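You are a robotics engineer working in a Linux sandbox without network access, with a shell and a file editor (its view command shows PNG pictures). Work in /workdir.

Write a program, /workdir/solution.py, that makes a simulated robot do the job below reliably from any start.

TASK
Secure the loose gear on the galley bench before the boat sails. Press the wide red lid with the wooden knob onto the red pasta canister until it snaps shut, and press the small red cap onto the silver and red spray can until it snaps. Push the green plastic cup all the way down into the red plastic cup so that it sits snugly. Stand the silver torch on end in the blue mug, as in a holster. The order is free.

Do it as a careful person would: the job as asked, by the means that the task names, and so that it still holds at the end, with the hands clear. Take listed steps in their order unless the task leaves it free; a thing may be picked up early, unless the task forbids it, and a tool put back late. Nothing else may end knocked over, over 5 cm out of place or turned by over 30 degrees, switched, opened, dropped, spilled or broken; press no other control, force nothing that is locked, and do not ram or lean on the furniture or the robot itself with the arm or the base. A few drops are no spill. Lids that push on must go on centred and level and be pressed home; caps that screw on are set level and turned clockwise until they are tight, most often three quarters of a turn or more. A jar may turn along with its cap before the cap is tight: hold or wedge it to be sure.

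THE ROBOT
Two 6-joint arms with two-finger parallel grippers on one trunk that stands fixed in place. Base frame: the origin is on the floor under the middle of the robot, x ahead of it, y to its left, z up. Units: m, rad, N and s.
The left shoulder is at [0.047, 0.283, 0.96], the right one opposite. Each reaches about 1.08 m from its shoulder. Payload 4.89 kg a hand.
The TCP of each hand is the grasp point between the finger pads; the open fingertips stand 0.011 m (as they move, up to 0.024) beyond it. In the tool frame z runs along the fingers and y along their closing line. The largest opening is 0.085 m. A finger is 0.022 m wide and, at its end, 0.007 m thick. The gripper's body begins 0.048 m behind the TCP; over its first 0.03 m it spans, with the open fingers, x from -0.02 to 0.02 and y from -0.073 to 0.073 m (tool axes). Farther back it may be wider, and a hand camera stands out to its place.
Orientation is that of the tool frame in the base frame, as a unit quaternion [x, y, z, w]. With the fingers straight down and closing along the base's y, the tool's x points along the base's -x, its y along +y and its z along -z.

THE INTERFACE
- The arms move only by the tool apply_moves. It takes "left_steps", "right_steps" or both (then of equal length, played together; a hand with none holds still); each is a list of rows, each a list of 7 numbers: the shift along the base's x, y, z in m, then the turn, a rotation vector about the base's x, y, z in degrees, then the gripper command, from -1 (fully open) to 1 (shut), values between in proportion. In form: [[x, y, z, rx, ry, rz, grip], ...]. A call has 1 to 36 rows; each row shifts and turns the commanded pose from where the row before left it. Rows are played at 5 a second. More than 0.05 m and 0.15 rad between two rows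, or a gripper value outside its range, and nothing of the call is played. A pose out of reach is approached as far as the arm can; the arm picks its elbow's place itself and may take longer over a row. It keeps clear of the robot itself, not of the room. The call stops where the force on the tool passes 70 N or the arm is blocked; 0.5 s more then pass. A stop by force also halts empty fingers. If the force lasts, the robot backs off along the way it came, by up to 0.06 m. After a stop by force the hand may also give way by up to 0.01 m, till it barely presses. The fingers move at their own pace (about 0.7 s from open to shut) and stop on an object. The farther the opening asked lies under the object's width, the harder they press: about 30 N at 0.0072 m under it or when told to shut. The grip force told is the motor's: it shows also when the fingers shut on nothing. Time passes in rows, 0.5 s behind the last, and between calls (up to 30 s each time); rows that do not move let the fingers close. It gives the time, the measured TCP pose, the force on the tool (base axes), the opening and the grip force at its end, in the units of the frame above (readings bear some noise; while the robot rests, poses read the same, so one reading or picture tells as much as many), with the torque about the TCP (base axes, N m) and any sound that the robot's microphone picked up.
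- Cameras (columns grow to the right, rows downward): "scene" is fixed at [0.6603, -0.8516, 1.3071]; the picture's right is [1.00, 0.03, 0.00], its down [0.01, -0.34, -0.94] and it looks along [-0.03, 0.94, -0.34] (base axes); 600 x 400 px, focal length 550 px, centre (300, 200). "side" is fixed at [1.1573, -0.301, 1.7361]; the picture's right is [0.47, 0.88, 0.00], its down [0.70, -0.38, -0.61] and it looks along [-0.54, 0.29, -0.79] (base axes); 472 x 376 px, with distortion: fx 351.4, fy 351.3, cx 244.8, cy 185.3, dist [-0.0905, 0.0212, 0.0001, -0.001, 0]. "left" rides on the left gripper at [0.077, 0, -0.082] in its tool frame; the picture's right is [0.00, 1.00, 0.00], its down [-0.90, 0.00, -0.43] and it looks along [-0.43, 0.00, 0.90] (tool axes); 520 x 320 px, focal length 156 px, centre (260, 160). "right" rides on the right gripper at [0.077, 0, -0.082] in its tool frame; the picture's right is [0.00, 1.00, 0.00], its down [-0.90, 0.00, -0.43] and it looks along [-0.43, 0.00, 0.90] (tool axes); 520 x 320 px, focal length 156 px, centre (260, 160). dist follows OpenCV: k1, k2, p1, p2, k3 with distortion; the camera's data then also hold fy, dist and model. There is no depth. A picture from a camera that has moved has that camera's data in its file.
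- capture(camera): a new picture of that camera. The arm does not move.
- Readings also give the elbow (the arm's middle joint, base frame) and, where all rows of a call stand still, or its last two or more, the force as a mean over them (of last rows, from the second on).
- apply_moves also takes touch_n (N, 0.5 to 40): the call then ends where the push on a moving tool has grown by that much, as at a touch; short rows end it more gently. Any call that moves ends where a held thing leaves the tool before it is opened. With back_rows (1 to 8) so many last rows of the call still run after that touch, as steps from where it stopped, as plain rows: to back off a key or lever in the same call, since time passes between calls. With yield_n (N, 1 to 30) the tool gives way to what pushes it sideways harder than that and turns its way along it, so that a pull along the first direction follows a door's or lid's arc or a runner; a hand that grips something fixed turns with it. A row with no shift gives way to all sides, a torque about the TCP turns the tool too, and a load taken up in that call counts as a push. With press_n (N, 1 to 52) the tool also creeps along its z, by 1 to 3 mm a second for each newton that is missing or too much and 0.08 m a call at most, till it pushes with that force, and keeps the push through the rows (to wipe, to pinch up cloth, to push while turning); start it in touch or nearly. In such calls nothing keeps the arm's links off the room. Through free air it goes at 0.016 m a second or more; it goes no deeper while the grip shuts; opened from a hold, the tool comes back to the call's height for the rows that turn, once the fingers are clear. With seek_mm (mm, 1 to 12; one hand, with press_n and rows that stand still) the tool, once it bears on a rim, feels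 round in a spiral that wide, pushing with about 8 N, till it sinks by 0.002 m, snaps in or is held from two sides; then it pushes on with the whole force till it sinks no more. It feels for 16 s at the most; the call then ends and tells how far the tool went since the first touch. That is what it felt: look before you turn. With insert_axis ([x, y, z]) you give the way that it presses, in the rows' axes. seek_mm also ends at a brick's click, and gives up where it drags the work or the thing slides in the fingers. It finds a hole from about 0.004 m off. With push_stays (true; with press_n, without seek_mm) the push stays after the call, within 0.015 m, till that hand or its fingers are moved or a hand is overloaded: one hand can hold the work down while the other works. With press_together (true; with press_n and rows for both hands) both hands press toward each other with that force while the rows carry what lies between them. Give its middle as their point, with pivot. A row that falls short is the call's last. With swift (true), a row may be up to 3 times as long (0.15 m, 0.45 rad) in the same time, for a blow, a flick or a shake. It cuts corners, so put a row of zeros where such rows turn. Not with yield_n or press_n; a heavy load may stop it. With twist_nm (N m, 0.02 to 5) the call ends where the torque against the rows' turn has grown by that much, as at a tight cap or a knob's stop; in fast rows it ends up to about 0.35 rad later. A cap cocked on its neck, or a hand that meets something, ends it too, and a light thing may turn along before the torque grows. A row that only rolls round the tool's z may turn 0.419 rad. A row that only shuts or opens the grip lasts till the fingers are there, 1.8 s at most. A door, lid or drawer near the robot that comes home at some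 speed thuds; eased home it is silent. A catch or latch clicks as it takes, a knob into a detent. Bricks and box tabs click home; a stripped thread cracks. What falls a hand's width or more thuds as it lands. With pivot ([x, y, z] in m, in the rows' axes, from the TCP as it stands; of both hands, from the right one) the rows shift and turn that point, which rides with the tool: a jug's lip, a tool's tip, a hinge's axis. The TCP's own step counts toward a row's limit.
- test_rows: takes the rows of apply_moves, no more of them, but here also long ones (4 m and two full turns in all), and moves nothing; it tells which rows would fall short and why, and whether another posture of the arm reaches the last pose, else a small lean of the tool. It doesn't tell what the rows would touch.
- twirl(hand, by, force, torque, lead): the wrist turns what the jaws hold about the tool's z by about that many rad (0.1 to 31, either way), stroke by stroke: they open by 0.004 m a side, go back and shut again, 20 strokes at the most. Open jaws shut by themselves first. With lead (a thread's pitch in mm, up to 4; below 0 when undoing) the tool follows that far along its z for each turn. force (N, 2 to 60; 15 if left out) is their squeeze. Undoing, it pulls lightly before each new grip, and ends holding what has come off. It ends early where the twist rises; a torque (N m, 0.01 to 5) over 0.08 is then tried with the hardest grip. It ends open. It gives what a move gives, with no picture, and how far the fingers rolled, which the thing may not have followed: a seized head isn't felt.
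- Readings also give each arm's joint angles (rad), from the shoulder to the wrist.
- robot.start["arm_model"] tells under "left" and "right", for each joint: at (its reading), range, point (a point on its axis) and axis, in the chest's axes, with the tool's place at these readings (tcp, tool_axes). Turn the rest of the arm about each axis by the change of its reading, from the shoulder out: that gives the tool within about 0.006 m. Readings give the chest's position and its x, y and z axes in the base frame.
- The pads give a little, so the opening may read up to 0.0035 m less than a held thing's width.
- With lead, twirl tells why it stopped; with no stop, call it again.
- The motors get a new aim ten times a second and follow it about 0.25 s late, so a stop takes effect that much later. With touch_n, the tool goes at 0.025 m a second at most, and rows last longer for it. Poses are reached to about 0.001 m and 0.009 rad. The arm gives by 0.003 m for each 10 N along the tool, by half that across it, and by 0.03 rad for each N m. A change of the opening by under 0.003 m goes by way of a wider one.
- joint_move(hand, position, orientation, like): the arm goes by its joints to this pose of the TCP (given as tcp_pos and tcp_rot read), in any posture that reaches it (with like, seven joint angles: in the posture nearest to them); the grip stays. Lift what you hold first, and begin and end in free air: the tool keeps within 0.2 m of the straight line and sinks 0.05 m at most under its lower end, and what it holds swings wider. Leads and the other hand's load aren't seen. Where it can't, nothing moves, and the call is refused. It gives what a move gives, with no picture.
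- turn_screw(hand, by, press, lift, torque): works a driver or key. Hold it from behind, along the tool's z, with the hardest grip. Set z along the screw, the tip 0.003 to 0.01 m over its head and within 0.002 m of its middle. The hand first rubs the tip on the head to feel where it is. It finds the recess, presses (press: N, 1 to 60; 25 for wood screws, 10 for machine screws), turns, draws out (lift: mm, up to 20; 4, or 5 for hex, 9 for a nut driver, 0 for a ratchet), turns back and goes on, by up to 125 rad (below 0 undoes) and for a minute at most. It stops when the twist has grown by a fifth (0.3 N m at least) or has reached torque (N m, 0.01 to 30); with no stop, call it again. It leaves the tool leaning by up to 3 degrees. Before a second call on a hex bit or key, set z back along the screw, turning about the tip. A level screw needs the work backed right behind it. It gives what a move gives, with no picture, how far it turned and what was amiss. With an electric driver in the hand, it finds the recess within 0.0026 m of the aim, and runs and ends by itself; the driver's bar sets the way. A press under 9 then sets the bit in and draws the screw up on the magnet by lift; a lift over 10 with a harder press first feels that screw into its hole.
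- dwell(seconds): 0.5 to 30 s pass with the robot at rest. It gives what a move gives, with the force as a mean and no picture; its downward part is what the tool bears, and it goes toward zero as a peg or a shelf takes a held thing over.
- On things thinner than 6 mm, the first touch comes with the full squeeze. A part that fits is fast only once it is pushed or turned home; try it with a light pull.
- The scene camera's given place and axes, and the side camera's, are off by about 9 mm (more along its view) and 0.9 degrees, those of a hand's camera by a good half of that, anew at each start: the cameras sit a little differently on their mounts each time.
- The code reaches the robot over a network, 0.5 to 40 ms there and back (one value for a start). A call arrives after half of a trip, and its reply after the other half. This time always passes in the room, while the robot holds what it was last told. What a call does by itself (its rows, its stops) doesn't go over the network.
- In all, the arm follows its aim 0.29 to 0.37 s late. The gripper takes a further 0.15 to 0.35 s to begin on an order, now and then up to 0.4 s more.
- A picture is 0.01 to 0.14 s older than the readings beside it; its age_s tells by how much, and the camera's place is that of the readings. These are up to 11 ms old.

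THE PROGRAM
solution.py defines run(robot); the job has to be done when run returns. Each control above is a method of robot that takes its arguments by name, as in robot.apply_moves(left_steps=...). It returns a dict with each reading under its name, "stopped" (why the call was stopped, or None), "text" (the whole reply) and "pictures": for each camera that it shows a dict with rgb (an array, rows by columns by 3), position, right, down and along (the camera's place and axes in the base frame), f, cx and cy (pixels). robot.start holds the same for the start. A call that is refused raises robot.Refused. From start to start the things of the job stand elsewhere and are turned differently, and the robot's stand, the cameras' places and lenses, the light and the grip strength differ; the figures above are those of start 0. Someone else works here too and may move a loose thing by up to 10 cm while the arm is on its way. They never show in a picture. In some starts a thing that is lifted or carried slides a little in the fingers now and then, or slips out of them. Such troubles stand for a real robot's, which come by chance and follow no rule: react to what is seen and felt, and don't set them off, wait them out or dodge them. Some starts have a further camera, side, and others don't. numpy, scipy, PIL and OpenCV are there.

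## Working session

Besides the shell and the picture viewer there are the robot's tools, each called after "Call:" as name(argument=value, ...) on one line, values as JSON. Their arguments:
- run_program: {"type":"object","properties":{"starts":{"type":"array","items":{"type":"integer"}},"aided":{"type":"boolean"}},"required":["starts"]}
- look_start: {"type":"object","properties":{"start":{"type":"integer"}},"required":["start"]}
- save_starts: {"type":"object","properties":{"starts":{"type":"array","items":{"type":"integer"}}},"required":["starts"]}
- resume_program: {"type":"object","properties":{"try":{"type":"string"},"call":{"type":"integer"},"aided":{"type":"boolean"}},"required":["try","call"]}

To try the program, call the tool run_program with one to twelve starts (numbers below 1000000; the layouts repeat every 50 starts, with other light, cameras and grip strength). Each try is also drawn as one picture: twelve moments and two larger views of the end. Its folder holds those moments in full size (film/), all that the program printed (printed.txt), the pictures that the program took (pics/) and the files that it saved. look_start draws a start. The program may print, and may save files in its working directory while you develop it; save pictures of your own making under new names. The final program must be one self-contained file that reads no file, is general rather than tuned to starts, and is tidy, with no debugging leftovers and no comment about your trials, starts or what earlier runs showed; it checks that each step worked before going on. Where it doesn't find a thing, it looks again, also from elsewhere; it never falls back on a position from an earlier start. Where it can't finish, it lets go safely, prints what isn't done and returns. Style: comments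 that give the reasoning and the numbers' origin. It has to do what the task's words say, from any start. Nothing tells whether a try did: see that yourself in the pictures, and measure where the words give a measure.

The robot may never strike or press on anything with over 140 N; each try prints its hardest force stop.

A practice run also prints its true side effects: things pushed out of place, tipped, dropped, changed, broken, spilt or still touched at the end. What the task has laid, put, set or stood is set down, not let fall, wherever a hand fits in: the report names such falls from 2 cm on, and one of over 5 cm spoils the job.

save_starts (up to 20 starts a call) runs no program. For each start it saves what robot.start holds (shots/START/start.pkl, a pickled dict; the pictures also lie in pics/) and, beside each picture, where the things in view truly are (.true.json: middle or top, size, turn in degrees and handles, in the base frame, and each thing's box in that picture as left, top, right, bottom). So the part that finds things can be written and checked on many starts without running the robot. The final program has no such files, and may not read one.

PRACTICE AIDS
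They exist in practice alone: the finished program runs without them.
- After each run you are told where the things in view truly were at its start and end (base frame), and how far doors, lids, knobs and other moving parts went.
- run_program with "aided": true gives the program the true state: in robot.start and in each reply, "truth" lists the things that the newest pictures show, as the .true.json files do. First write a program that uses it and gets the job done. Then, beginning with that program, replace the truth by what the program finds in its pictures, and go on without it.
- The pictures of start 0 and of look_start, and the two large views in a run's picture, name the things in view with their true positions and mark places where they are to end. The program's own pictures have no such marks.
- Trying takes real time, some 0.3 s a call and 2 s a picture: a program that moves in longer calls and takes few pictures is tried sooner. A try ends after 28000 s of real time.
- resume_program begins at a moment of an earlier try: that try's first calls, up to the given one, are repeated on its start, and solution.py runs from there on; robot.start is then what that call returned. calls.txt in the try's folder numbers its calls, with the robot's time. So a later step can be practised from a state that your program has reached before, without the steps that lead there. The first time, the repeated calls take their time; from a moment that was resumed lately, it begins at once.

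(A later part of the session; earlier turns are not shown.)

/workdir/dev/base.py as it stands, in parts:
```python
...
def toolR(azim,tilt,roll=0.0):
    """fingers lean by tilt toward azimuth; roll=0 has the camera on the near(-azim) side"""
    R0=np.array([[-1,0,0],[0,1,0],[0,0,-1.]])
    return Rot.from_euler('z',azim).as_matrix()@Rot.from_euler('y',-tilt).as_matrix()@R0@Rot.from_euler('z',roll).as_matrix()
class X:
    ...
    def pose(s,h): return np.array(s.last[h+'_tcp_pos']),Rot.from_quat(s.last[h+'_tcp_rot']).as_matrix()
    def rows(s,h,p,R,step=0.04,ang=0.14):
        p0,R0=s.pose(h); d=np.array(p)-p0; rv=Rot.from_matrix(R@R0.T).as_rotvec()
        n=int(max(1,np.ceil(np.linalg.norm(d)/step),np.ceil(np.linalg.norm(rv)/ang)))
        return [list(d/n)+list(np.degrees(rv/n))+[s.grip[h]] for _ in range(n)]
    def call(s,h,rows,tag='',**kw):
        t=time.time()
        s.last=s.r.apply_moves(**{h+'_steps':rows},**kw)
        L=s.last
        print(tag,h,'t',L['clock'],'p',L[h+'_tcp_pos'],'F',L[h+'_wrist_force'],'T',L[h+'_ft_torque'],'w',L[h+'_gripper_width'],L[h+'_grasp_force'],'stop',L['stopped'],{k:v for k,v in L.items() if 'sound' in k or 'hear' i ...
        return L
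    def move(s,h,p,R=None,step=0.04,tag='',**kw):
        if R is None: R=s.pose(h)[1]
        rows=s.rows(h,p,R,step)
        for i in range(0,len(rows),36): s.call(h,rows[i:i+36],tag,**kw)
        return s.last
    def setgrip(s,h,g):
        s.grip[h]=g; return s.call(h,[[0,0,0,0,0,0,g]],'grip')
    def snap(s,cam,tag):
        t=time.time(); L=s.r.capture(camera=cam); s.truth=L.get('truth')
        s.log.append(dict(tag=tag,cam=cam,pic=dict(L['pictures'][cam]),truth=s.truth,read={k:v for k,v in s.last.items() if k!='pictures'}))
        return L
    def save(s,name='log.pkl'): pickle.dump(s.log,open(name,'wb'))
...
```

View /workdir/v/e0.png

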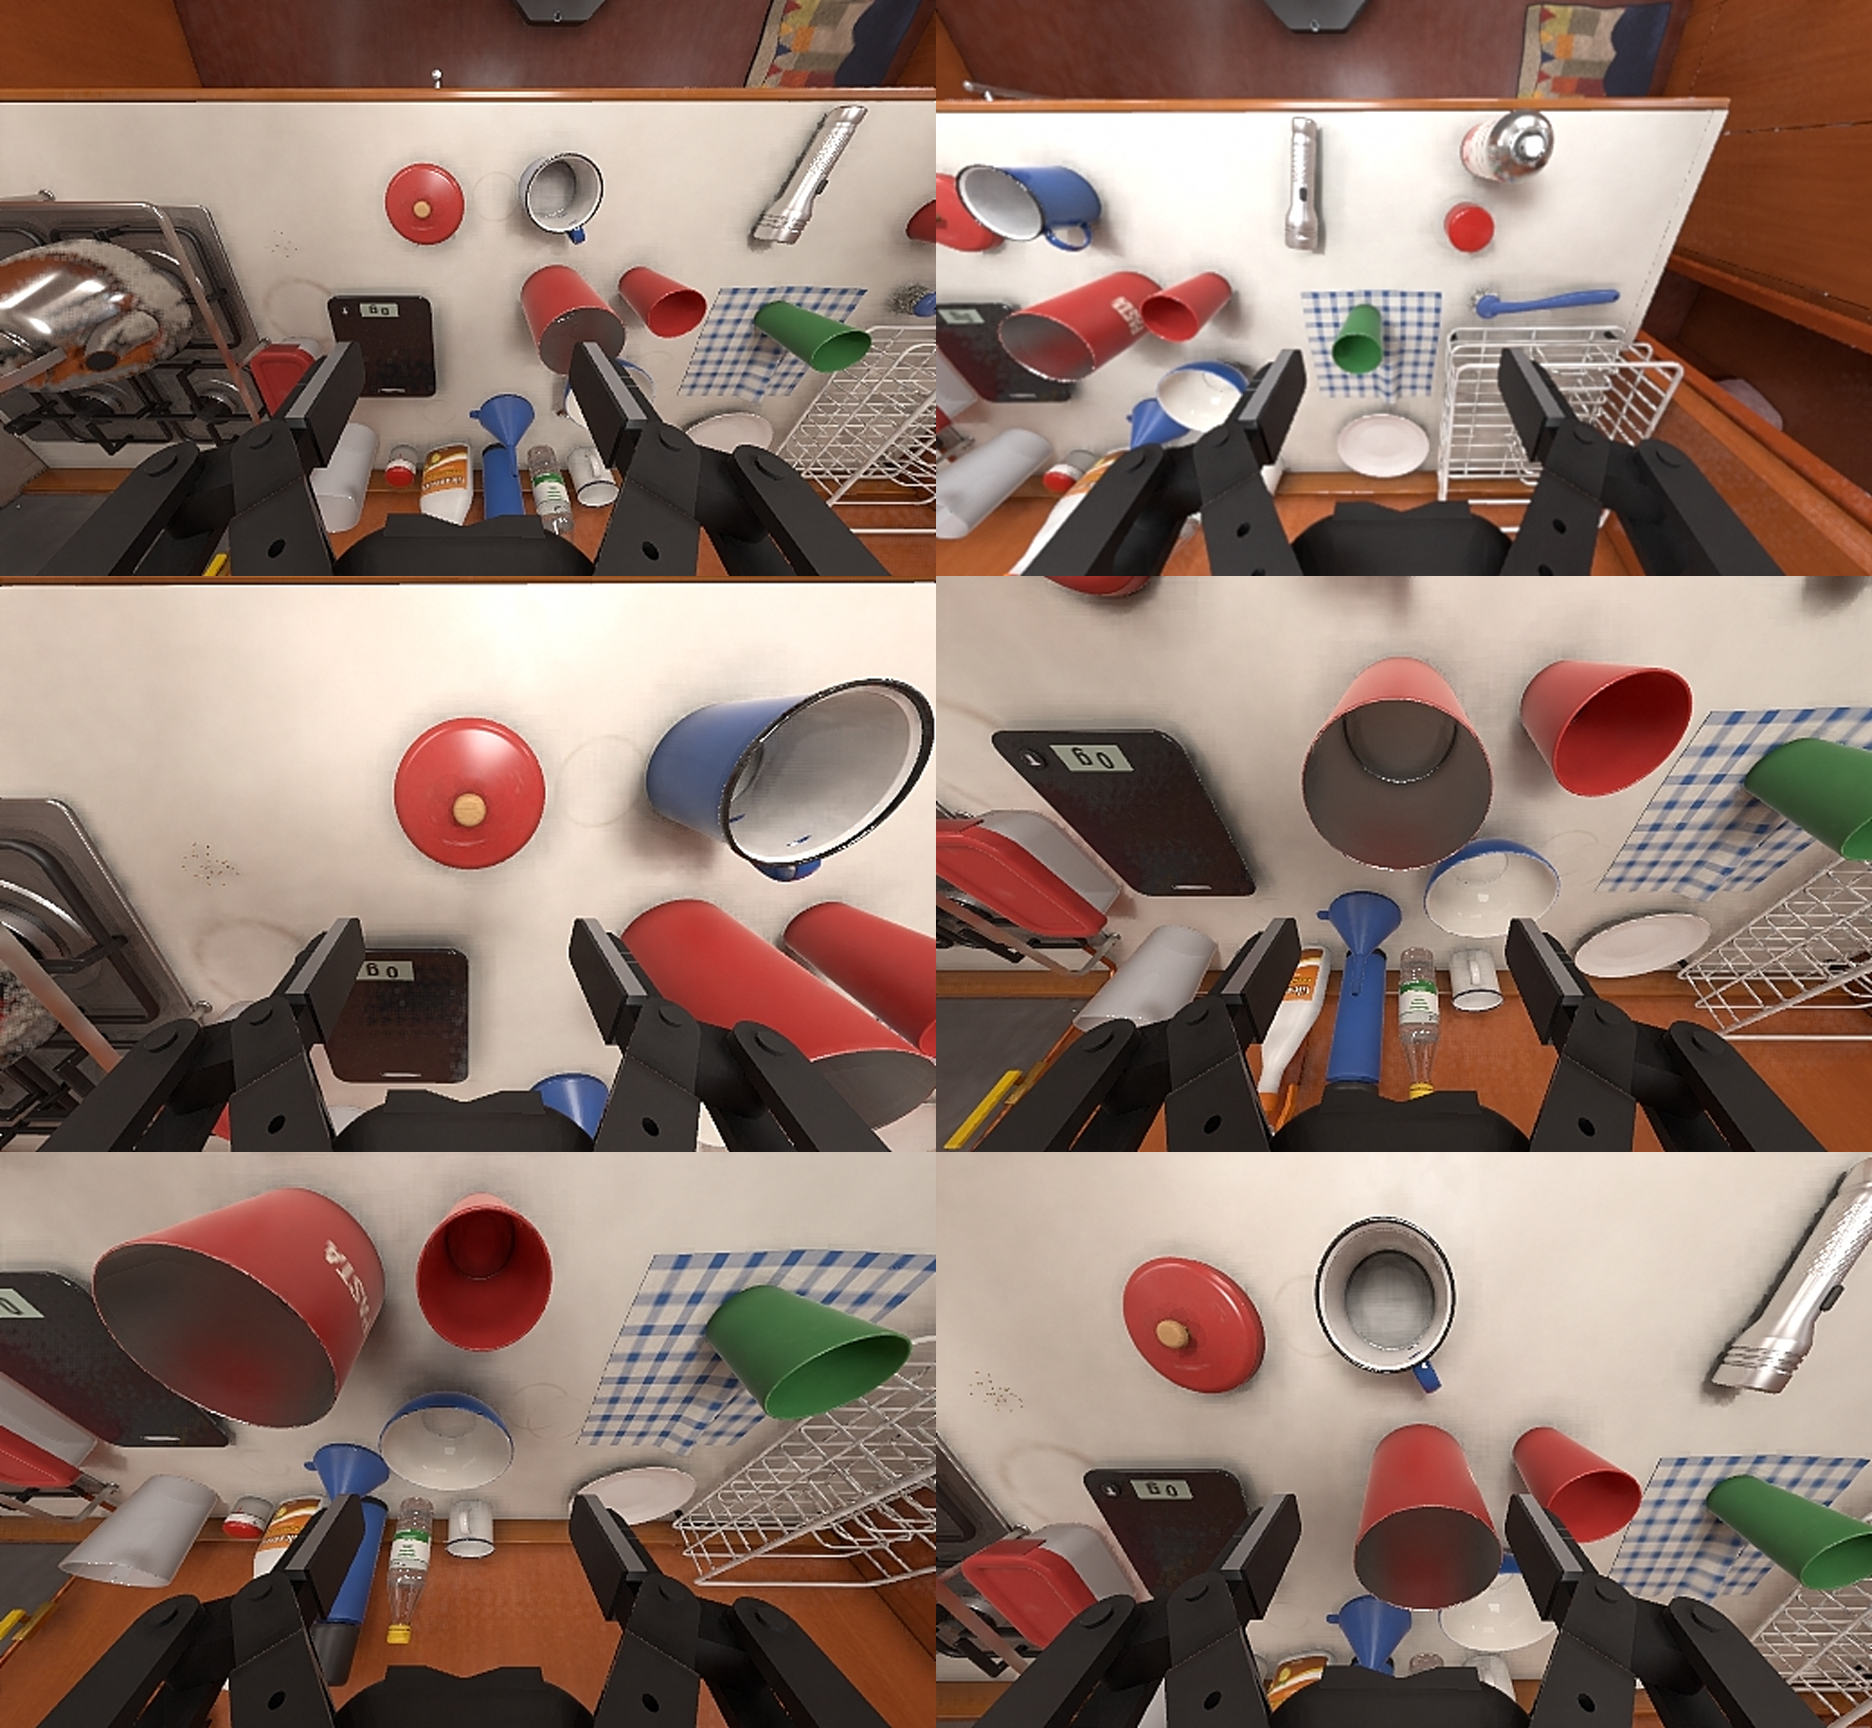

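View /workdir/v/e1.png

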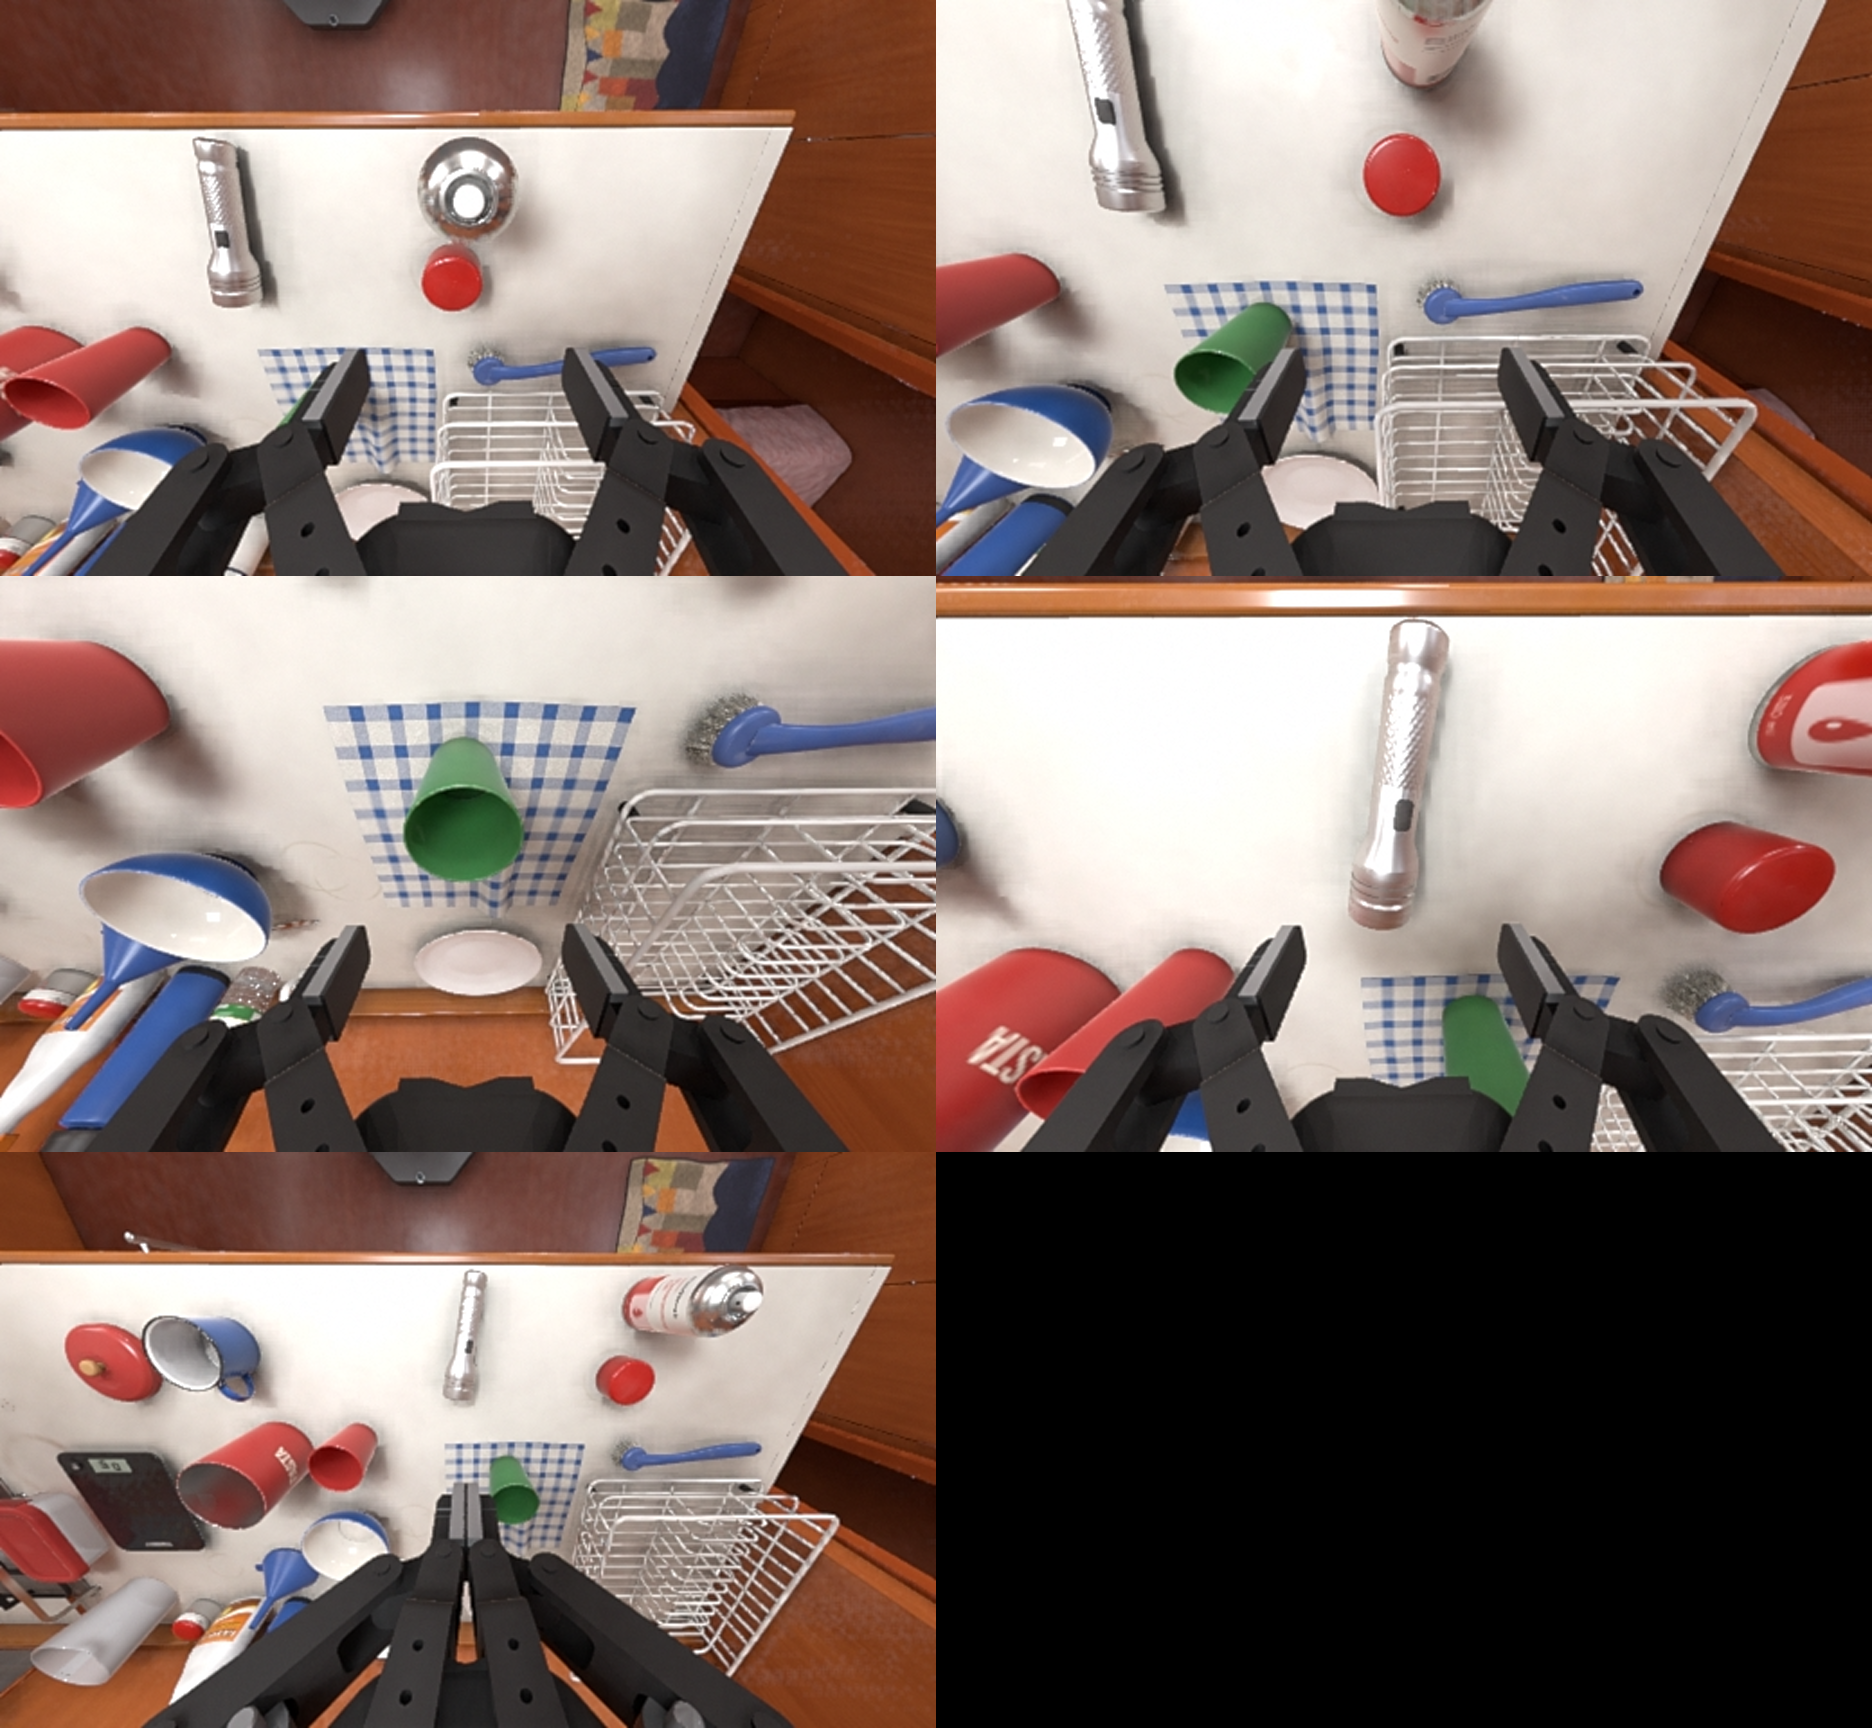

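```bash
cd /workdir; python3 - <<'E'
s=open('dev/base.py').read()
s=s.replace("p0,R0=s.pose(h); d=","p0,R0=s.cmd[h]; s.cmd[h]=(np.array(p,float),R); d=")
s=s.replace("if R is None: R=s.pose(h)[1]","if R is None: R=s.cmd[h][1]")
s=s.replace("rows=s.rows(h,p,R,step)\n","rows=s.rows(h,p,R,step)+[[0]*6+[s.grip[h]]]*settle\n").replace("tag='',**kw):\n        if R","tag='',settle=2,**kw):\n        if R")
s=s.replace("{k:v for k,v in L.items() if 'sound' in k or 'hear' in k},'rt %.1f'%(time.time()-t))","{k:v for k,v in L.items() if not (k.startswith(('left','right','chest')) or k in('text','stopped','clock','truth','pictures'))})")
s=s.replace("        return s.last\n","        if s.last['stopped']: s.cmd[h]=(s.pose(h)[0],R)\n        return s.last\n")
s+='''
def show(x,*names):
    for t in x.truth:
        if t['name'] in names: print('   truth',t['name'],t.get('centre'),t.get('tilt'),t.get('foot_top_z'))
'''
open('dev/base.py','w').write(s)
E
cat dev/base.py > solution.py; cat >> solution.py <<'E'
def run(robot):
    x=X(robot); D=toolR(0,0)
    h='right'
    x.move(h,[0.69,-0.36,1.0],D,settle=0)
    for i in range(3): x.call(h,[[0,0,0,0,0,0,-1]],'still')
    x.setgrip(h,0)
    x.move(h,[0.69,-0.36,0.911],D,step=0.02); x.snap(h,'lidopen')
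    x.setgrip(h,1); x.snap(h,'lidshut')
    x.move(h,[0.69,-0.36,1.09],D); x.snap(h,'lidup'); show(x,'lid')
    x.move(h,[0.834,-0.16,1.09],D); x.snap(h,'lidover'); x.snap('scene','s'); show(x,'lid')
    x.move(h,[0.834,-0.16,1.055],D,step=0.02)
    for i in range(16):
        L=x.move(h,x.cmd[h][0]-[0,0,0.002],settle=2,tag='down')
        if L['right_wrist_force'][2]>50 or L['stopped']: break
    x.snap('scene','s'); show(x,'lid','canister');x.snap(h,'lidon')
    x.move(h,x.cmd[h][0]+[0,0,0.012]); x.setgrip(h,0); x.move(h,[0.8,-0.16,1.15],D); x.snap(h,'liddone'); show(x,'lid','canister')
    x.move(h,[0.55,-0.4,1.2],D)
    h='left'
    x.move(h,[0.71,0.38,1.15],D); x.move(h,[0.71,0.38,0.895],D,step=0.03); x.snap(h,'capopen')
    x.setgrip(h,1); x.snap(h,'capshut')
    x.move(h,[0.71,0.38,1.08],D); x.snap(h,'capup');show(x,'lid')
    x.move(h,[0.61,0.397,1.08],D); x.snap(h,'capover')
    x.move(h,[0.61,0.397,1.036],D,step=0.01)
    for i in range(18):
        L=x.move(h,x.cmd[h][0]-[0,0,0.002],settle=2,tag='down')
        if L['left_wrist_force'][2]>45 or L['stopped']: break
    x.snap(h,'capon');show(x,'lid','penetrating oil can')
    x.move(h,x.cmd[h][0]+[0,0,0.008]); x.setgrip(h,-1); x.move(h,[0.65,0.397,1.15],D); x.snap(h,'capdone'); show(x,'lid','penetrating oil can')
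    x.save()
E
```

```text
(no output)
```

Call:
run_program(starts=[3], aided=true)

```text
start 3: the program ran to its end; ended at 81 s after 71 calls; force stops 0; side effects: none; picture: runs/006_start3/film.png
truly, at the start (base frame, m): canister middle [0.834, -0.16, 0.927], turned -169.0 degrees; penetrating oil can middle [0.61, 0.397, 0.941], turned 4.0 degrees; plastic cup middle [0.873, 0.219, 0.911], turned 19.0 degrees; spare beaker top [0.813, -0.027, 0.864], turned -96.0 degrees; torch middle [0.655, 0.15, 0.882], turned -10.0 degrees; mug blue top [0.667, -0.189, 0.864], turned 31.0 degrees; enamel mug middle [0.68, -0.181, 0.9], turned 31.0 degrees; lid middle [0.69, -0.36, 0.882], turned -90.0 degrees; plastic cup middle [0.813, -0.027, 0.91], turned -96.0 degrees; lid middle [0.71, 0.38, 0.883], turned -90.0 degrees
truly, at the end (base frame, m): canister middle [0.834, -0.16, 0.927], turned -169.0 degrees; penetrating oil can middle [0.598, 0.397, 0.941], turned 2.0 degrees; plastic cup middle [0.873, 0.219, 0.911], turned 19.0 degrees; spare beaker top [0.813, -0.027, 0.864], turned -96.0 degrees; torch middle [0.655, 0.15, 0.882], turned -10.0 degrees; mug blue top [0.667, -0.189, 0.864], turned 31.0 degrees; lid middle [0.603, 0.399, 1.014], turned -92.0 degrees; dish brush middle [0.835, 0.52, 0.88], turned -88.0 degrees; enamel mug middle [0.68, -0.181, 0.9], turned 31.0 degrees; lid middle [0.834, -0.16, 1.004], turned -90.0 degrees; dish cloth middle [0.94, 0.231, 0.862]
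truly, parts that move: kitchen scale tare button slides from 0 (shut) to 2 (open) mm: -0 at the start, -0 to -0 on the way, -0 at the end; top drawer unit drawer slides from 0 (shut) to 475 (open) mm: 0 at the start, 0 to 0 on the way, 0 at the end; second drawer unit drawer slides from 0 (shut) to 475 (open) mm: 0 at the start, 0 to 0 on the way, 0 at the end; third drawer unit drawer slides from 0 (shut) to 475 (open) mm: 0 at the start, 0 to 0 on the way, 0 at the end
0] w 0.0661 19.4 stop None {}
down left t 59.0 p [0.6106, 0.3975, 1.0344] F [-1.0, 1.0, 8.3] T [0.04, 0.06, -0.07] w 0.0661 19.6 stop None {}
down left t 60.2 p [0.611, 0.3978, 1.0337] F [-0.4, -0.1, 12.1] T [-0.01, 0.06, -0.03] w 0.0661 20.3 stop None {}
down left t 61.4 p [0.611, 0.3973, 1.0306] F [-0.9, 1.9, 10.6] T [0.03, 0.04, -0.02] w 0.0661 20.3 stop None {}
down left t 62.6 p [0.6101, 0.3973, 1.0296] F [1.4, 1.7, 11.5] T [0.07, -0.02, 0.0] w 0.0661 19.3 stop None {}
down left t 63.8 p [0.6102, 0.3975, 1.027] F [-0.3, -0.4, 10.5] T [-0.01, 0.05, 0.01] w 0.0661 19.8 stop None {}
down left t 65.0 p [0.6109, 0.3977, 1.0246] F [-1.5, 0.3, 10.7] T [-0.03, 0.11, -0.01] w 0.0661 19.7 stop None {}
down left t 66.2 p [0.6111, 0.3974, 1.0232] F [-2.2, -0.2, 11.3] T [-0.01, 0.09, 0.03] w 0.0661 20.6 stop None {}
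down left t 67.4 p [0.6112, 0.3978, 1.0203] F [-1.6, -0.2, 12.0] T [-0.03, 0.12, -0.01] w 0.0661 19.8 stop None {}
down left t 68.6 p [0.6107, 0.3976, 1.0202] F [0.1, 2.0, 12.0] T [0.05, 0.02, 0.02] w 0.0661 19.6 stop None {}
down left t 69.8 p [0.6104, 0.3971, 1.0172] F [-1.5, 1.3, 11.0] T [0.06, 0.06, -0.04] w 0.0661 19.5 stop None {}
down left t 71.0 p [0.6102, 0.3972, 1.0155] F [-2.0, 0.3, 10.8] T [0.02, 0.07, 0.05] w 0.0661 19.4 stop None {}
down left t 72.2 p [0.6104, 0.3974, 1.0133] F [-0.7, -0.6, 11.1] T [0.02, 0.06, 0.02] w 0.0661 19.8 stop None {}
down left t 73.4 p [0.6106, 0.3974, 1.0108] F [-1.4, -1.8, 11.5] T [-0.07, 0.1, 0.01] w 0.0661 19.6 stop None {}
down left t 74.6 p [0.6108, 0.3978, 1.0091] F [-1.3, -2.2, 11.2] T [-0.04, 0.13, 0.01] w 0.0661 19.6 stop None {}
down left t 75.8 p [0.6111, 0.3976, 1.0069] F [-1.7, 0.2, 11.9] T [-0.06, 0.11, 0.01] w 0.0661 19.7 stop None {}
down left t 77.0 p [0.6113, 0.3972, 1.0054] F [-2.1, 1.1, 11.5] T [-0.01, 0.14, 0.0] w 0.0661 19.6 stop None {}
   truth penetrating oil can [0.598, 0.397, 0.941] 0 [0.86, 1.022]
   truth lid [0.604, 0.397, 1.014] 5 [0.988, 1.04]
   truth lid [0.834, -0.16, 1.004] 0 [0.982, 1.026]
 left t 78.2 p [0.6113, 0.3973, 1.0083] F [-0.1, 0.1, 0.1] T [0.01, 0.01, 0.01] w 0.0661 19.2 stop None {}
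grip left t 79.4 p [0.6112, 0.3973, 1.0083] F [-0.8, 0.4, 0.2] T [-0.01, -0.01, 0.0] w 0.0852 0.1 stop None {}
 left t 81.2 p [0.6498, 0.3957, 1.1517] F [0.3, 0.5, 0.3] T [-0.01, 0.01, 0.01] w 0.0852 0.0 stop None {}
   truth penetrating oil can [0.598, 0.397, 0.941] 0 [0.86, 1.021]
   truth lid [0.603, 0.399, 1.014] 4 [0.988, 1.04]
   truth lid [0.834, -0.16, 1.004] 0 [0.982, 1.026]
```

```bash
cd /workdir; head -58 runs/006_start3/printed.txt | cut -c1-170; cat > crop.py <<'E'
import pickle,numpy as np,cv2,sys
L=pickle.load(open(sys.argv[1],'rb'))
tags=sys.argv[2].split(',')
sc=float(sys.argv[3]) if len(sys.argv)>3 else 1.5
ims=[]
for e in L:
    if e['tag'] in tags:
        im=e['pic']['rgb'][:,:,::-1]
        im=im[30:300,110:410] if e['cam'] in('left','right') else cv2.resize(im,(300,270))
        im=cv2.resize(im,None,fx=sc,fy=sc,interpolation=cv2.INTER_CUBIC); cv2.putText(im,e['tag'],(5,20),0,0.6,(255,0,0),2); ims.append(im)
n=3
while len(ims)%n: ims.append(ims[0]*0)
cv2.imwrite('v/c.png',np.vstack([np.hstack(ims[i:i+n]) for i in range(0,len(ims),n)]))
E
python3 crop.py runs/006_start3/log.pkl lidopen,lidshut,lidup,lidover,capopen,capup,capover,capon,capdone 1.4
```

```text
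 right t 2.3 p [0.6888, -0.3607, 0.9993] F [0.4, -0.4, -0.8] T [0.02, 0.0, 0.0] w 0.0854 0.1 stop None {}
still right t 3.1 p [0.6888, -0.3605, 0.9992] F [0.2, -0.1, 0.0] T [-0.01, 0.0, 0.0] w 0.0854 0.1 stop None {}
still right t 3.9 p [0.6887, -0.3605, 0.9993] F [-0.4, 0.0, -0.4] T [0.0, 0.0, 0.0] w 0.0854 0.1 stop None {}
still right t 4.7 p [0.6887, -0.3605, 0.9993] F [-0.6, 0.9, -0.4] T [0.03, 0.0, 0.01] w 0.0854 0.0 stop None {}
grip right t 6.8 p [0.6887, -0.3605, 0.9993] F [-0.9, -0.1, 1.1] T [0.01, -0.01, 0.02] w 0.0425 0.0 stop None {}
 right t 8.8 p [0.689, -0.3596, 0.9125] F [-0.6, 0.1, -0.5] T [-0.03, 0.02, 0.01] w 0.0425 0.1 stop None {}
grip right t 10.8 p [0.689, -0.3596, 0.9126] F [-0.3, 0.5, 0.6] T [0.04, 0.01, 0.02] w 0.0211 20.0 stop None {}
 right t 12.8 p [0.6873, -0.3604, 1.0933] F [-0.1, -0.3, -1.1] T [0.0, -0.01, 0.03] w 0.0211 20.1 stop None {}
   truth lid [0.688, -0.36, 1.063] 0 [1.041, 1.085]
   truth lid [0.71, 0.38, 0.883] 0 [0.86, 0.905]
   truth lid [0.99, -0.6, 0.919] 0 [0.911, 0.928]
 right t 15.3 p [0.8316, -0.1626, 1.0919] F [0.4, -0.1, -0.3] T [-0.03, 0.03, 0.0] w 0.0211 19.9 stop None {}
   truth lid [0.833, -0.163, 1.061] 0 [1.039, 1.083]
   truth lid [0.71, 0.38, 0.883] 0 [0.86, 0.905]
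 right t 16.7 p [0.832, -0.1616, 1.0578] F [-0.2, -0.5, -1.2] T [-0.02, -0.01, 0.0] w 0.0211 19.9 stop None {}
down right t 17.9 p [0.8332, -0.1608, 1.0557] F [0.1, -0.5, 0.1] T [0.02, 0.0, -0.01] w 0.0211 19.6 stop None {}
down right t 19.1 p [0.833, -0.1606, 1.0524] F [-0.1, 0.3, -0.3] T [-0.01, 0.01, 0.01] w 0.0211 19.5 stop None {}
down right t 20.3 p [0.833, -0.1608, 1.0503] F [-0.4, -0.2, -0.6] T [0.01, 0.01, 0.0] w 0.0211 19.9 stop None {}
down right t 21.5 p [0.8333, -0.1599, 1.0478] F [0.1, 0.4, -0.6] T [-0.01, 0.0, 0.0] w 0.0211 20.0 stop None {}
down right t 22.7 p [0.8332, -0.1597, 1.0455] F [0.7, 1.2, -0.2] T [0.0, 0.02, -0.03] w 0.0211 19.9 stop None {}
down right t 23.9 p [0.8332, -0.1598, 1.0432] F [-0.4, -0.5, -0.9] T [0.01, -0.02, 0.0] w 0.0211 19.8 stop None {}
down right t 25.1 p [0.8331, -0.1599, 1.0405] F [-0.5, 0.8, -0.4] T [0.01, 0.0, -0.01] w 0.0211 20.3 stop None {}
down right t 26.2 p [0.8333, -0.1597, 1.0384] F [0.1, 0.5, 0.7] T [0.01, 0.01, -0.04] w 0.0211 20.0 stop None {}
down right t 27.4 p [0.8335, -0.1594, 1.0363] F [-0.6, -1.2, -0.3] T [-0.05, 0.0, 0.02] w 0.0211 20.4 stop None {}
down right t 28.6 p [0.834, -0.1595, 1.0348] F [-0.3, -0.6, -0.2] T [0.03, 0.02, 0.04] w 0.0211 20.1 stop None {}
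down right t 29.8 p [0.8344, -0.1597, 1.0345] F [-1.5, -0.8, 3.9] T [-0.02, 0.06, 0.02] w 0.0211 20.0 stop None {}
down right t 31.0 p [0.834, -0.1596, 1.0336] F [-2.1, -0.5, 5.1] T [-0.02, 0.07, -0.02] w 0.0211 20.1 stop None {'heard': 'snap'}
down right t 32.2 p [0.8334, -0.16, 1.0335] F [-1.9, 0.1, 6.9] T [-0.03, 0.01, -0.01] w 0.0211 19.7 stop None {}
down right t 33.4 p [0.8333, -0.16, 1.0335] F [-1.2, -0.9, 12.4] T [-0.02, 0.0, -0.01] w 0.0211 19.5 stop None {}
down right t 34.6 p [0.8334, -0.16, 1.0324] F [-0.6, -1.8, 15.0] T [0.0, -0.02, 0.0] w 0.0211 19.5 stop None {}
down right t 35.8 p [0.8333, -0.1597, 1.0314] F [-0.1, -0.6, 15.2] T [-0.04, 0.05, -0.02] w 0.0211 20.3 stop None {}
   truth canister [0.834, -0.16, 0.927] 0 [0.86, 0.995]
   truth lid [0.834, -0.16, 1.003] 0 [0.981, 1.025]
   truth lid [0.71, 0.38, 0.883] 0 [0.86, 0.905]
 right t 37.0 p [0.8343, -0.16, 1.0347] F [-0.6, 0.1, -0.4] T [-0.02, 0.02, -0.03] w 0.0211 19.8 stop None {'heard': 'pop'}
grip right t 38.2 p [0.8342, -0.16, 1.0349] F [0.3, 0.3, 0.5] T [0.03, 0.0, -0.01] w 0.0429 0.1 stop None {}
 right t 39.8 p [0.799, -0.1593, 1.1499] F [0.1, -1.3, 0.1] T [0.01, 0.0, -0.01] w 0.0429 0.0 stop None {}
   truth canister [0.834, -0.16, 0.927] 0 [0.86, 0.995]
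   truth lid [0.834, -0.16, 1.004] 0 [0.982, 1.026]
   truth lid [0.71, 0.38, 0.883] 0 [0.86, 0.905]
 right t 42.6 p [0.5475, -0.401, 1.1995] F [-0.2, -0.5, -0.5] T [-0.03, -0.01, -0.01] w 0.0429 0.0 stop None {}
 left t 45.0 p [0.7111, 0.38, 1.1513] F [-0.1, -0.3, 0.3] T [0.0, -0.01, 0.01] w 0.085 0.1 stop None {}
 left t 47.8 p [0.7135, 0.3819, 0.9032] F [-0.4, -1.8, 17.9] T [0.2, 1.38, 0.1] w 0.085 0.0 stop None {}
grip left t 49.8 p [0.7131, 0.3822, 0.9033] F [-0.2, 1.0, 19.3] T [0.16, 1.27, 0.02] w 0.0661 19.6 stop None {}
 left t 51.8 p [0.7074, 0.3798, 1.0818] F [0.8, 0.0, 0.1] T [0.03, 0.01, -0.02] w 0.0661 19.5 stop None {}
   truth lid [0.705, 0.38, 1.061] 2 [1.037, 1.085]
   truth lid [0.834, -0.16, 1.004] 0 [0.982, 1.026]
 left t 53.4 p [0.6082, 0.3983, 1.0797] F [-0.8, 0.0, 0.3] T [0.06, 0.01, -0.01] w 0.0661 20.3 stop None {}
 left t 55.5 p [0.611, 0.398, 1.0367] F [-0.7, 1.5, 0.5] T [0.0, 0.06, -0.03] w 0.0661 19.9 stop None {}
down left t 56.6 p [0.6108, 0.3979, 1.0351] F [-1.0, 0.2, 1.2] T [0.02, 0.1, 0.01] w 0.0661 19.4 stop None {}
down left t 57.9 p [0.6107, 0.3979, 1.0347] F [-1.0, 0.0, 4.6] T [-0.01, 0.08, 0.0] w 0.0661 19.4 stop None {}
down left t 59.0 p [0.6106, 0.3975, 1.0344] F [-1.0, 1.0, 8.3] T [0.04, 0.06, -0.07] w 0.0661 19.6 stop None {}
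down left t 60.2 p [0.611, 0.3978, 1.0337] F [-0.4, -0.1, 12.1] T [-0.01, 0.06, -0.03] w 0.0661 20.3 stop None {}
down left t 61.4 p [0.611, 0.3973, 1.0306] F [-0.9, 1.9, 10.6] T [0.03, 0.04, -0.02] w 0.0661 20.3 stop None {}
down left t 62.6 p [0.6101, 0.3973, 1.0296] F [1.4, 1.7, 11.5] T [0.07, -0.02, 0.0] w 0.0661 19.3 stop None {}
down left t 63.8 p [0.6102, 0.3975, 1.027] F [-0.3, -0.4, 10.5] T [-0.01, 0.05, 0.01] w 0.0661 19.8 stop None {}
down left t 65.0 p [0.6109, 0.3977, 1.0246] F [-1.5, 0.3, 10.7] T [-0.03, 0.11, -0.01] w 0.0661 19.7 stop None {}
down left t 66.2 p [0.6111, 0.3974, 1.0232] F [-2.2, -0.2, 11.3] T [-0.01, 0.09, 0.03] w 0.0661 20.6 stop None {}
```

View /workdir/v/c.png

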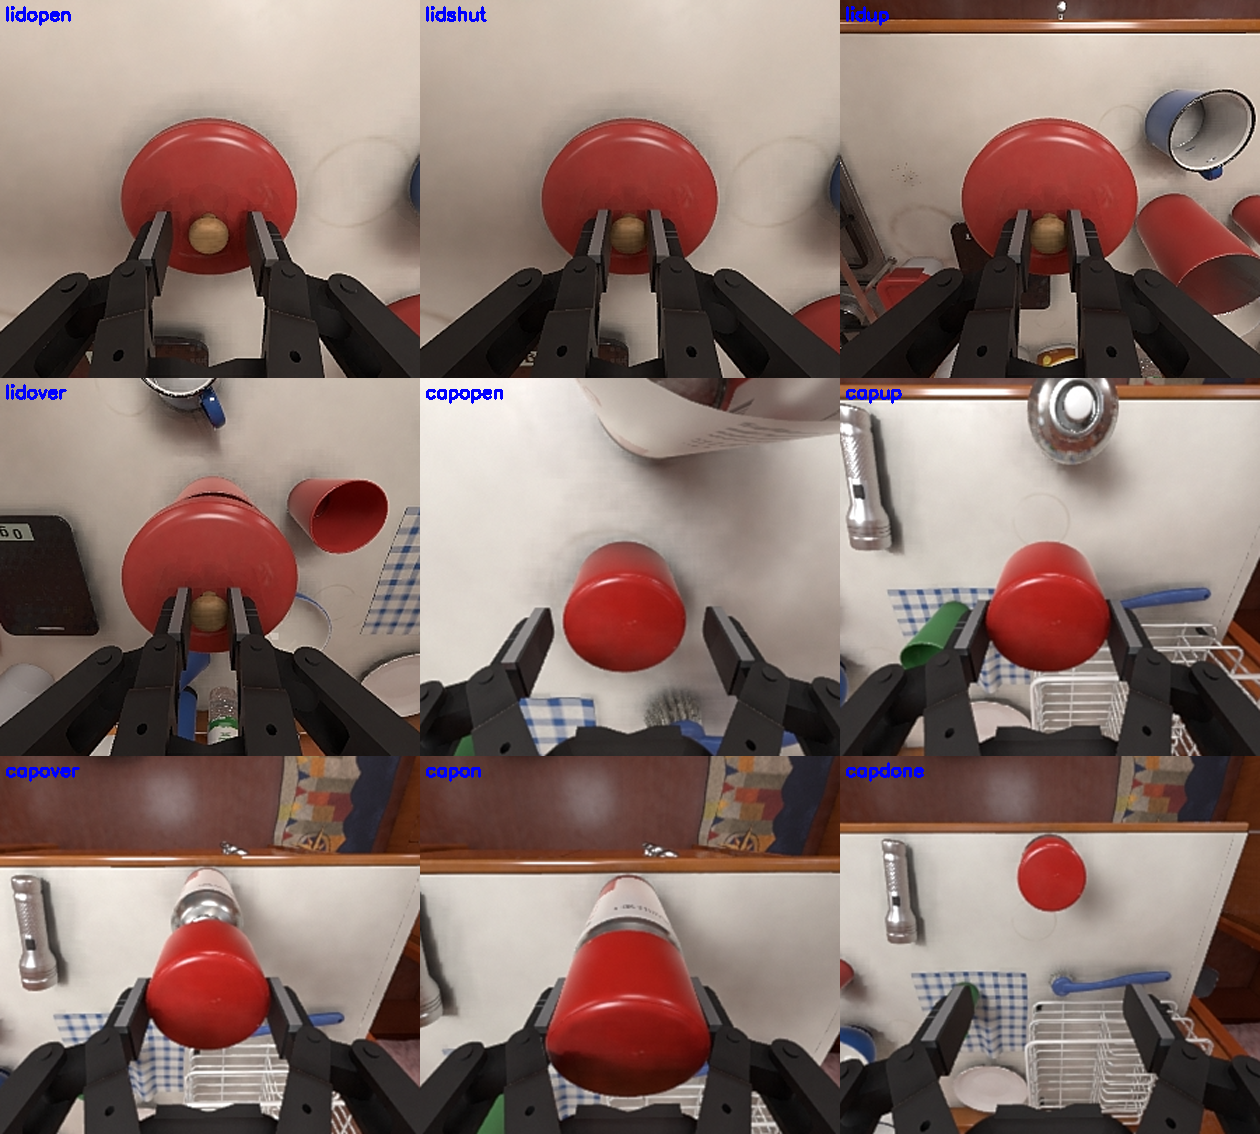

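```bash
cd /workdir; cat > hand.py <<'E'
import pickle,numpy as np,cv2
from scipy.spatial.transform import Rotation as R
def proj(p,P):
    d=P-p['position']; z=d@p['along']; return np.stack([p['f']*(d@p['right'])/z+p['cx'],p['f']*(d@p['down'])/z+p['cy']],-1)
best=[]
for s in range(50):
    st=pickle.load(open(f'shots/{s}/start.pkl','rb')); p=st['pictures']['scene']
    for h in('left','right'):
        t=np.array(st[h+'_tcp_pos']); uv=proj(p,np.array([t,t+[0,0,0.25]]))
        if uv[1,1]>-20 and 60<uv[0,0]<540: best.append((np.linalg.norm(t-p['position']),s,h,p['along']))
best.sort(key=lambda a:a[0]); print([(round(b[0],2),b[1],b[2],b[3].round(1).tolist()) for b in best[:14]])
ims=[]
for _,s,h,_ in best[:6]:
    st=pickle.load(open(f'shots/{s}/start.pkl','rb')); p=st['pictures']['scene']; t=np.array(st[h+'_tcp_pos'])
    # orthographic-like resample in the vertical plane through the tool facing the camera
    v=t-p['position']; v[2]=0; v/=np.linalg.norm(v); e=np.array([v[1],-v[0],0])
    g=np.stack(np.meshgrid(np.arange(-150,150,0.7),np.arange(300,-40,-0.7)),-1)/1000
    uv=proj(p,t+g[...,:1]*e+g[...,1:]*np.array([0,0,1.])).astype(np.float32)-0.5
    im=cv2.remap(np.ascontiguousarray(p['rgb'][:,:,::-1]),uv[...,0],uv[...,1],cv2.INTER_CUBIC)
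    im=(255*(im/255.)**0.6).astype(np.uint8)
    for z in range(0,300,50): cv2.line(im,(0,int((300-z)/0.7)),(430,int((300-z)/0.7)),(0,255,0),1)
    for x in range(-100,150,50): cv2.line(im,(int((x+150)/0.7),0),(int((x+150)/0.7),490),(0,255,0),1)
    cv2.putText(im,f'{s} {e.round(2)}',(5,480),0,0.5,(255,0,0),2)
    ims.append(im)
cv2.imwrite('v/c.png',np.vstack([np.hstack(ims[:3]),np.hstack(ims[3:6])]))
E
python3 hand.py
```

```text
[(np.float64(0.92), 22, 'left', [0.3, -0.9, -0.4]), (np.float64(0.98), 6, 'left', [0.2, -0.9, -0.4]), (np.float64(0.99), 14, 'right', [0.5, 0.8, -0.2]), (np.float64(0.99), 37, 'left', [0.2, -0.9, -0.4]), (np.float64(1.06), 25, 'left', [-0.2, -0.9, -0.4]), (np.float64(1.26), 9, 'left', [0.5, 0.8, -0.2]), (np.float64(1.34), 6, 'right', [0.2, -0.9, -0.4]), (np.float64(1.35), 14, 'left', [0.5, 0.8, -0.2]), (np.float64(1.37), 22, 'right', [0.3, -0.9, -0.4]), (np.float64(1.4), 13, 'left', [-0.2, 1.0, -0.2]), (np.float64(1.4), 37, 'right', [0.2, -0.9, -0.4])]
```

View /workdir/v/c.png

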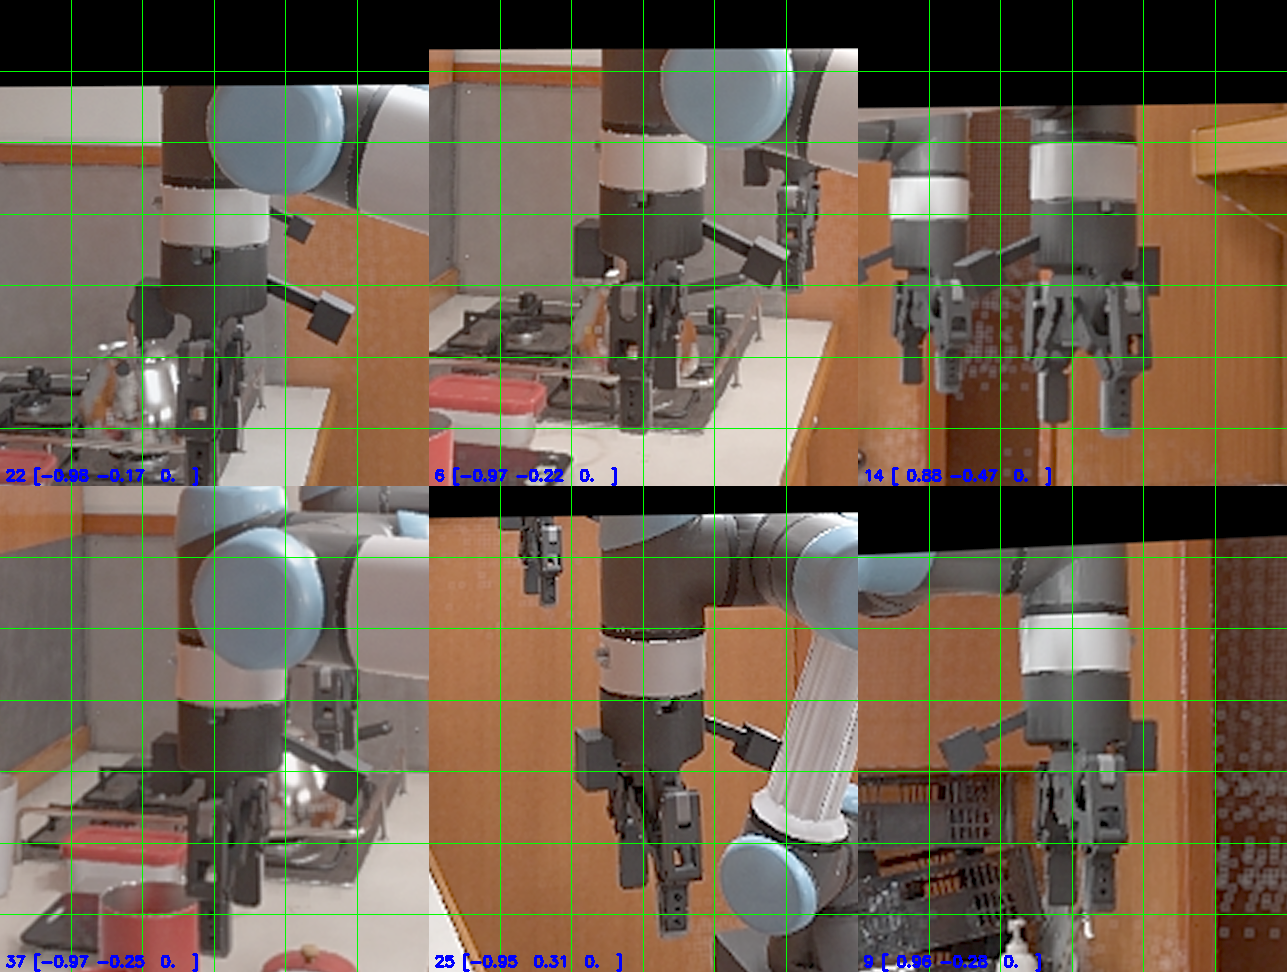

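```bash
cd /workdir; cat >> dev/base.py <<'E'
def fine(x,h,p,R=None,step=0.03):
    p=np.array(p,float); R=x.cmd[h][1] if R is None else R
    x.move(h,p,R,step=step)
    for i in range(3):
        e=p-x.pose(h)[0]
        if np.linalg.norm(e)<0.0008: break
        x.move(h,x.cmd[h][0]+0.7*e,R,tag='  fix')
def creep(x,h,n,fmax,d=0.002):
    for i in range(n):
        L=x.move(h,x.cmd[h][0]-[0,0,d],settle=2,tag='down')
        if L[h+'_wrist_force'][2]>fmax or L['stopped']: break
E
cat dev/base.py > solution.py; cat >> solution.py <<'E'
def run(robot):
    x=X(robot); D=toolR(2.35,0)
    x.move('right',[0.45,-0.45,1.2],toolR(0,0))
    h='left'
    x.move(h,[0.71,0.38,1.15],D); fine(x,h,[0.71,0.38,0.90],D); x.snap(h,'capopen')
    x.setgrip(h,1); x.snap(h,'capshut')
    x.move(h,[0.71,0.38,1.08],D); x.snap(h,'capup');show(x,'lid')
    x.move(h,[0.61,0.397,1.08],D); x.snap(h,'capover')
    fine(x,h,[0.61,0.397,1.036],D,step=0.01)
    creep(x,h,8,9)
    x.snap(h,'capon');show(x,'lid','penetrating oil can')
    x.setgrip(h,-1); x.move(h,[0.61,0.397,1.09],D); x.setgrip(h,1); x.snap(h,'capdone'); show(x,'lid','penetrating oil can')
    x.move(h,[0.61,0.397,1.04],step=0.005,touch_n=3)
    creep(x,h,12,40)
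    x.move(h,[0.61,0.397,1.12],D); x.setgrip(h,-1); x.snap(h,'capdone'); show(x,'lid','penetrating oil can')
    D=toolR(-0.3,0.4)
    x.move(h,[0.873,0.219,1.12],D); x.snap(h,'cupover')
    fine(x,h,[0.873,0.219,0.966],D); x.snap(h,'cupopen'); x.setgrip(h,1); x.snap(h,'cupshut')
    x.move(h,[0.873,0.219,1.1],D); x.snap(h,'cupup'); show(x,'plastic cup')
    D=toolR(-0.55,0.4)
    fine(x,h,[0.813,-0.027,1.1],D); x.snap(h,'cupover2'); show(x,'plastic cup')
    fine(x,h,[0.813,-0.027,1.01],D,step=0.01)
    creep(x,h,22,10); x.snap(h,'cupin'); show(x,'plastic cup')
    x.setgrip(h,-1); x.move(h,[0.813,-0.027,1.03],D); x.snap(h,'cupdone'); x.snap('scene','s');show(x,'plastic cup')
    x.setgrip(h,-0.5); x.move(h,[0.813,-0.027,0.98],step=0.005,touch_n=3)
    creep(x,h,12,35)
    x.move(h,[0.813,-0.027,1.1],D); x.snap(h,'cupdone'); x.snap('scene','s'); show(x,'plastic cup')
    x.save()
E
```

```text
(no output)
```

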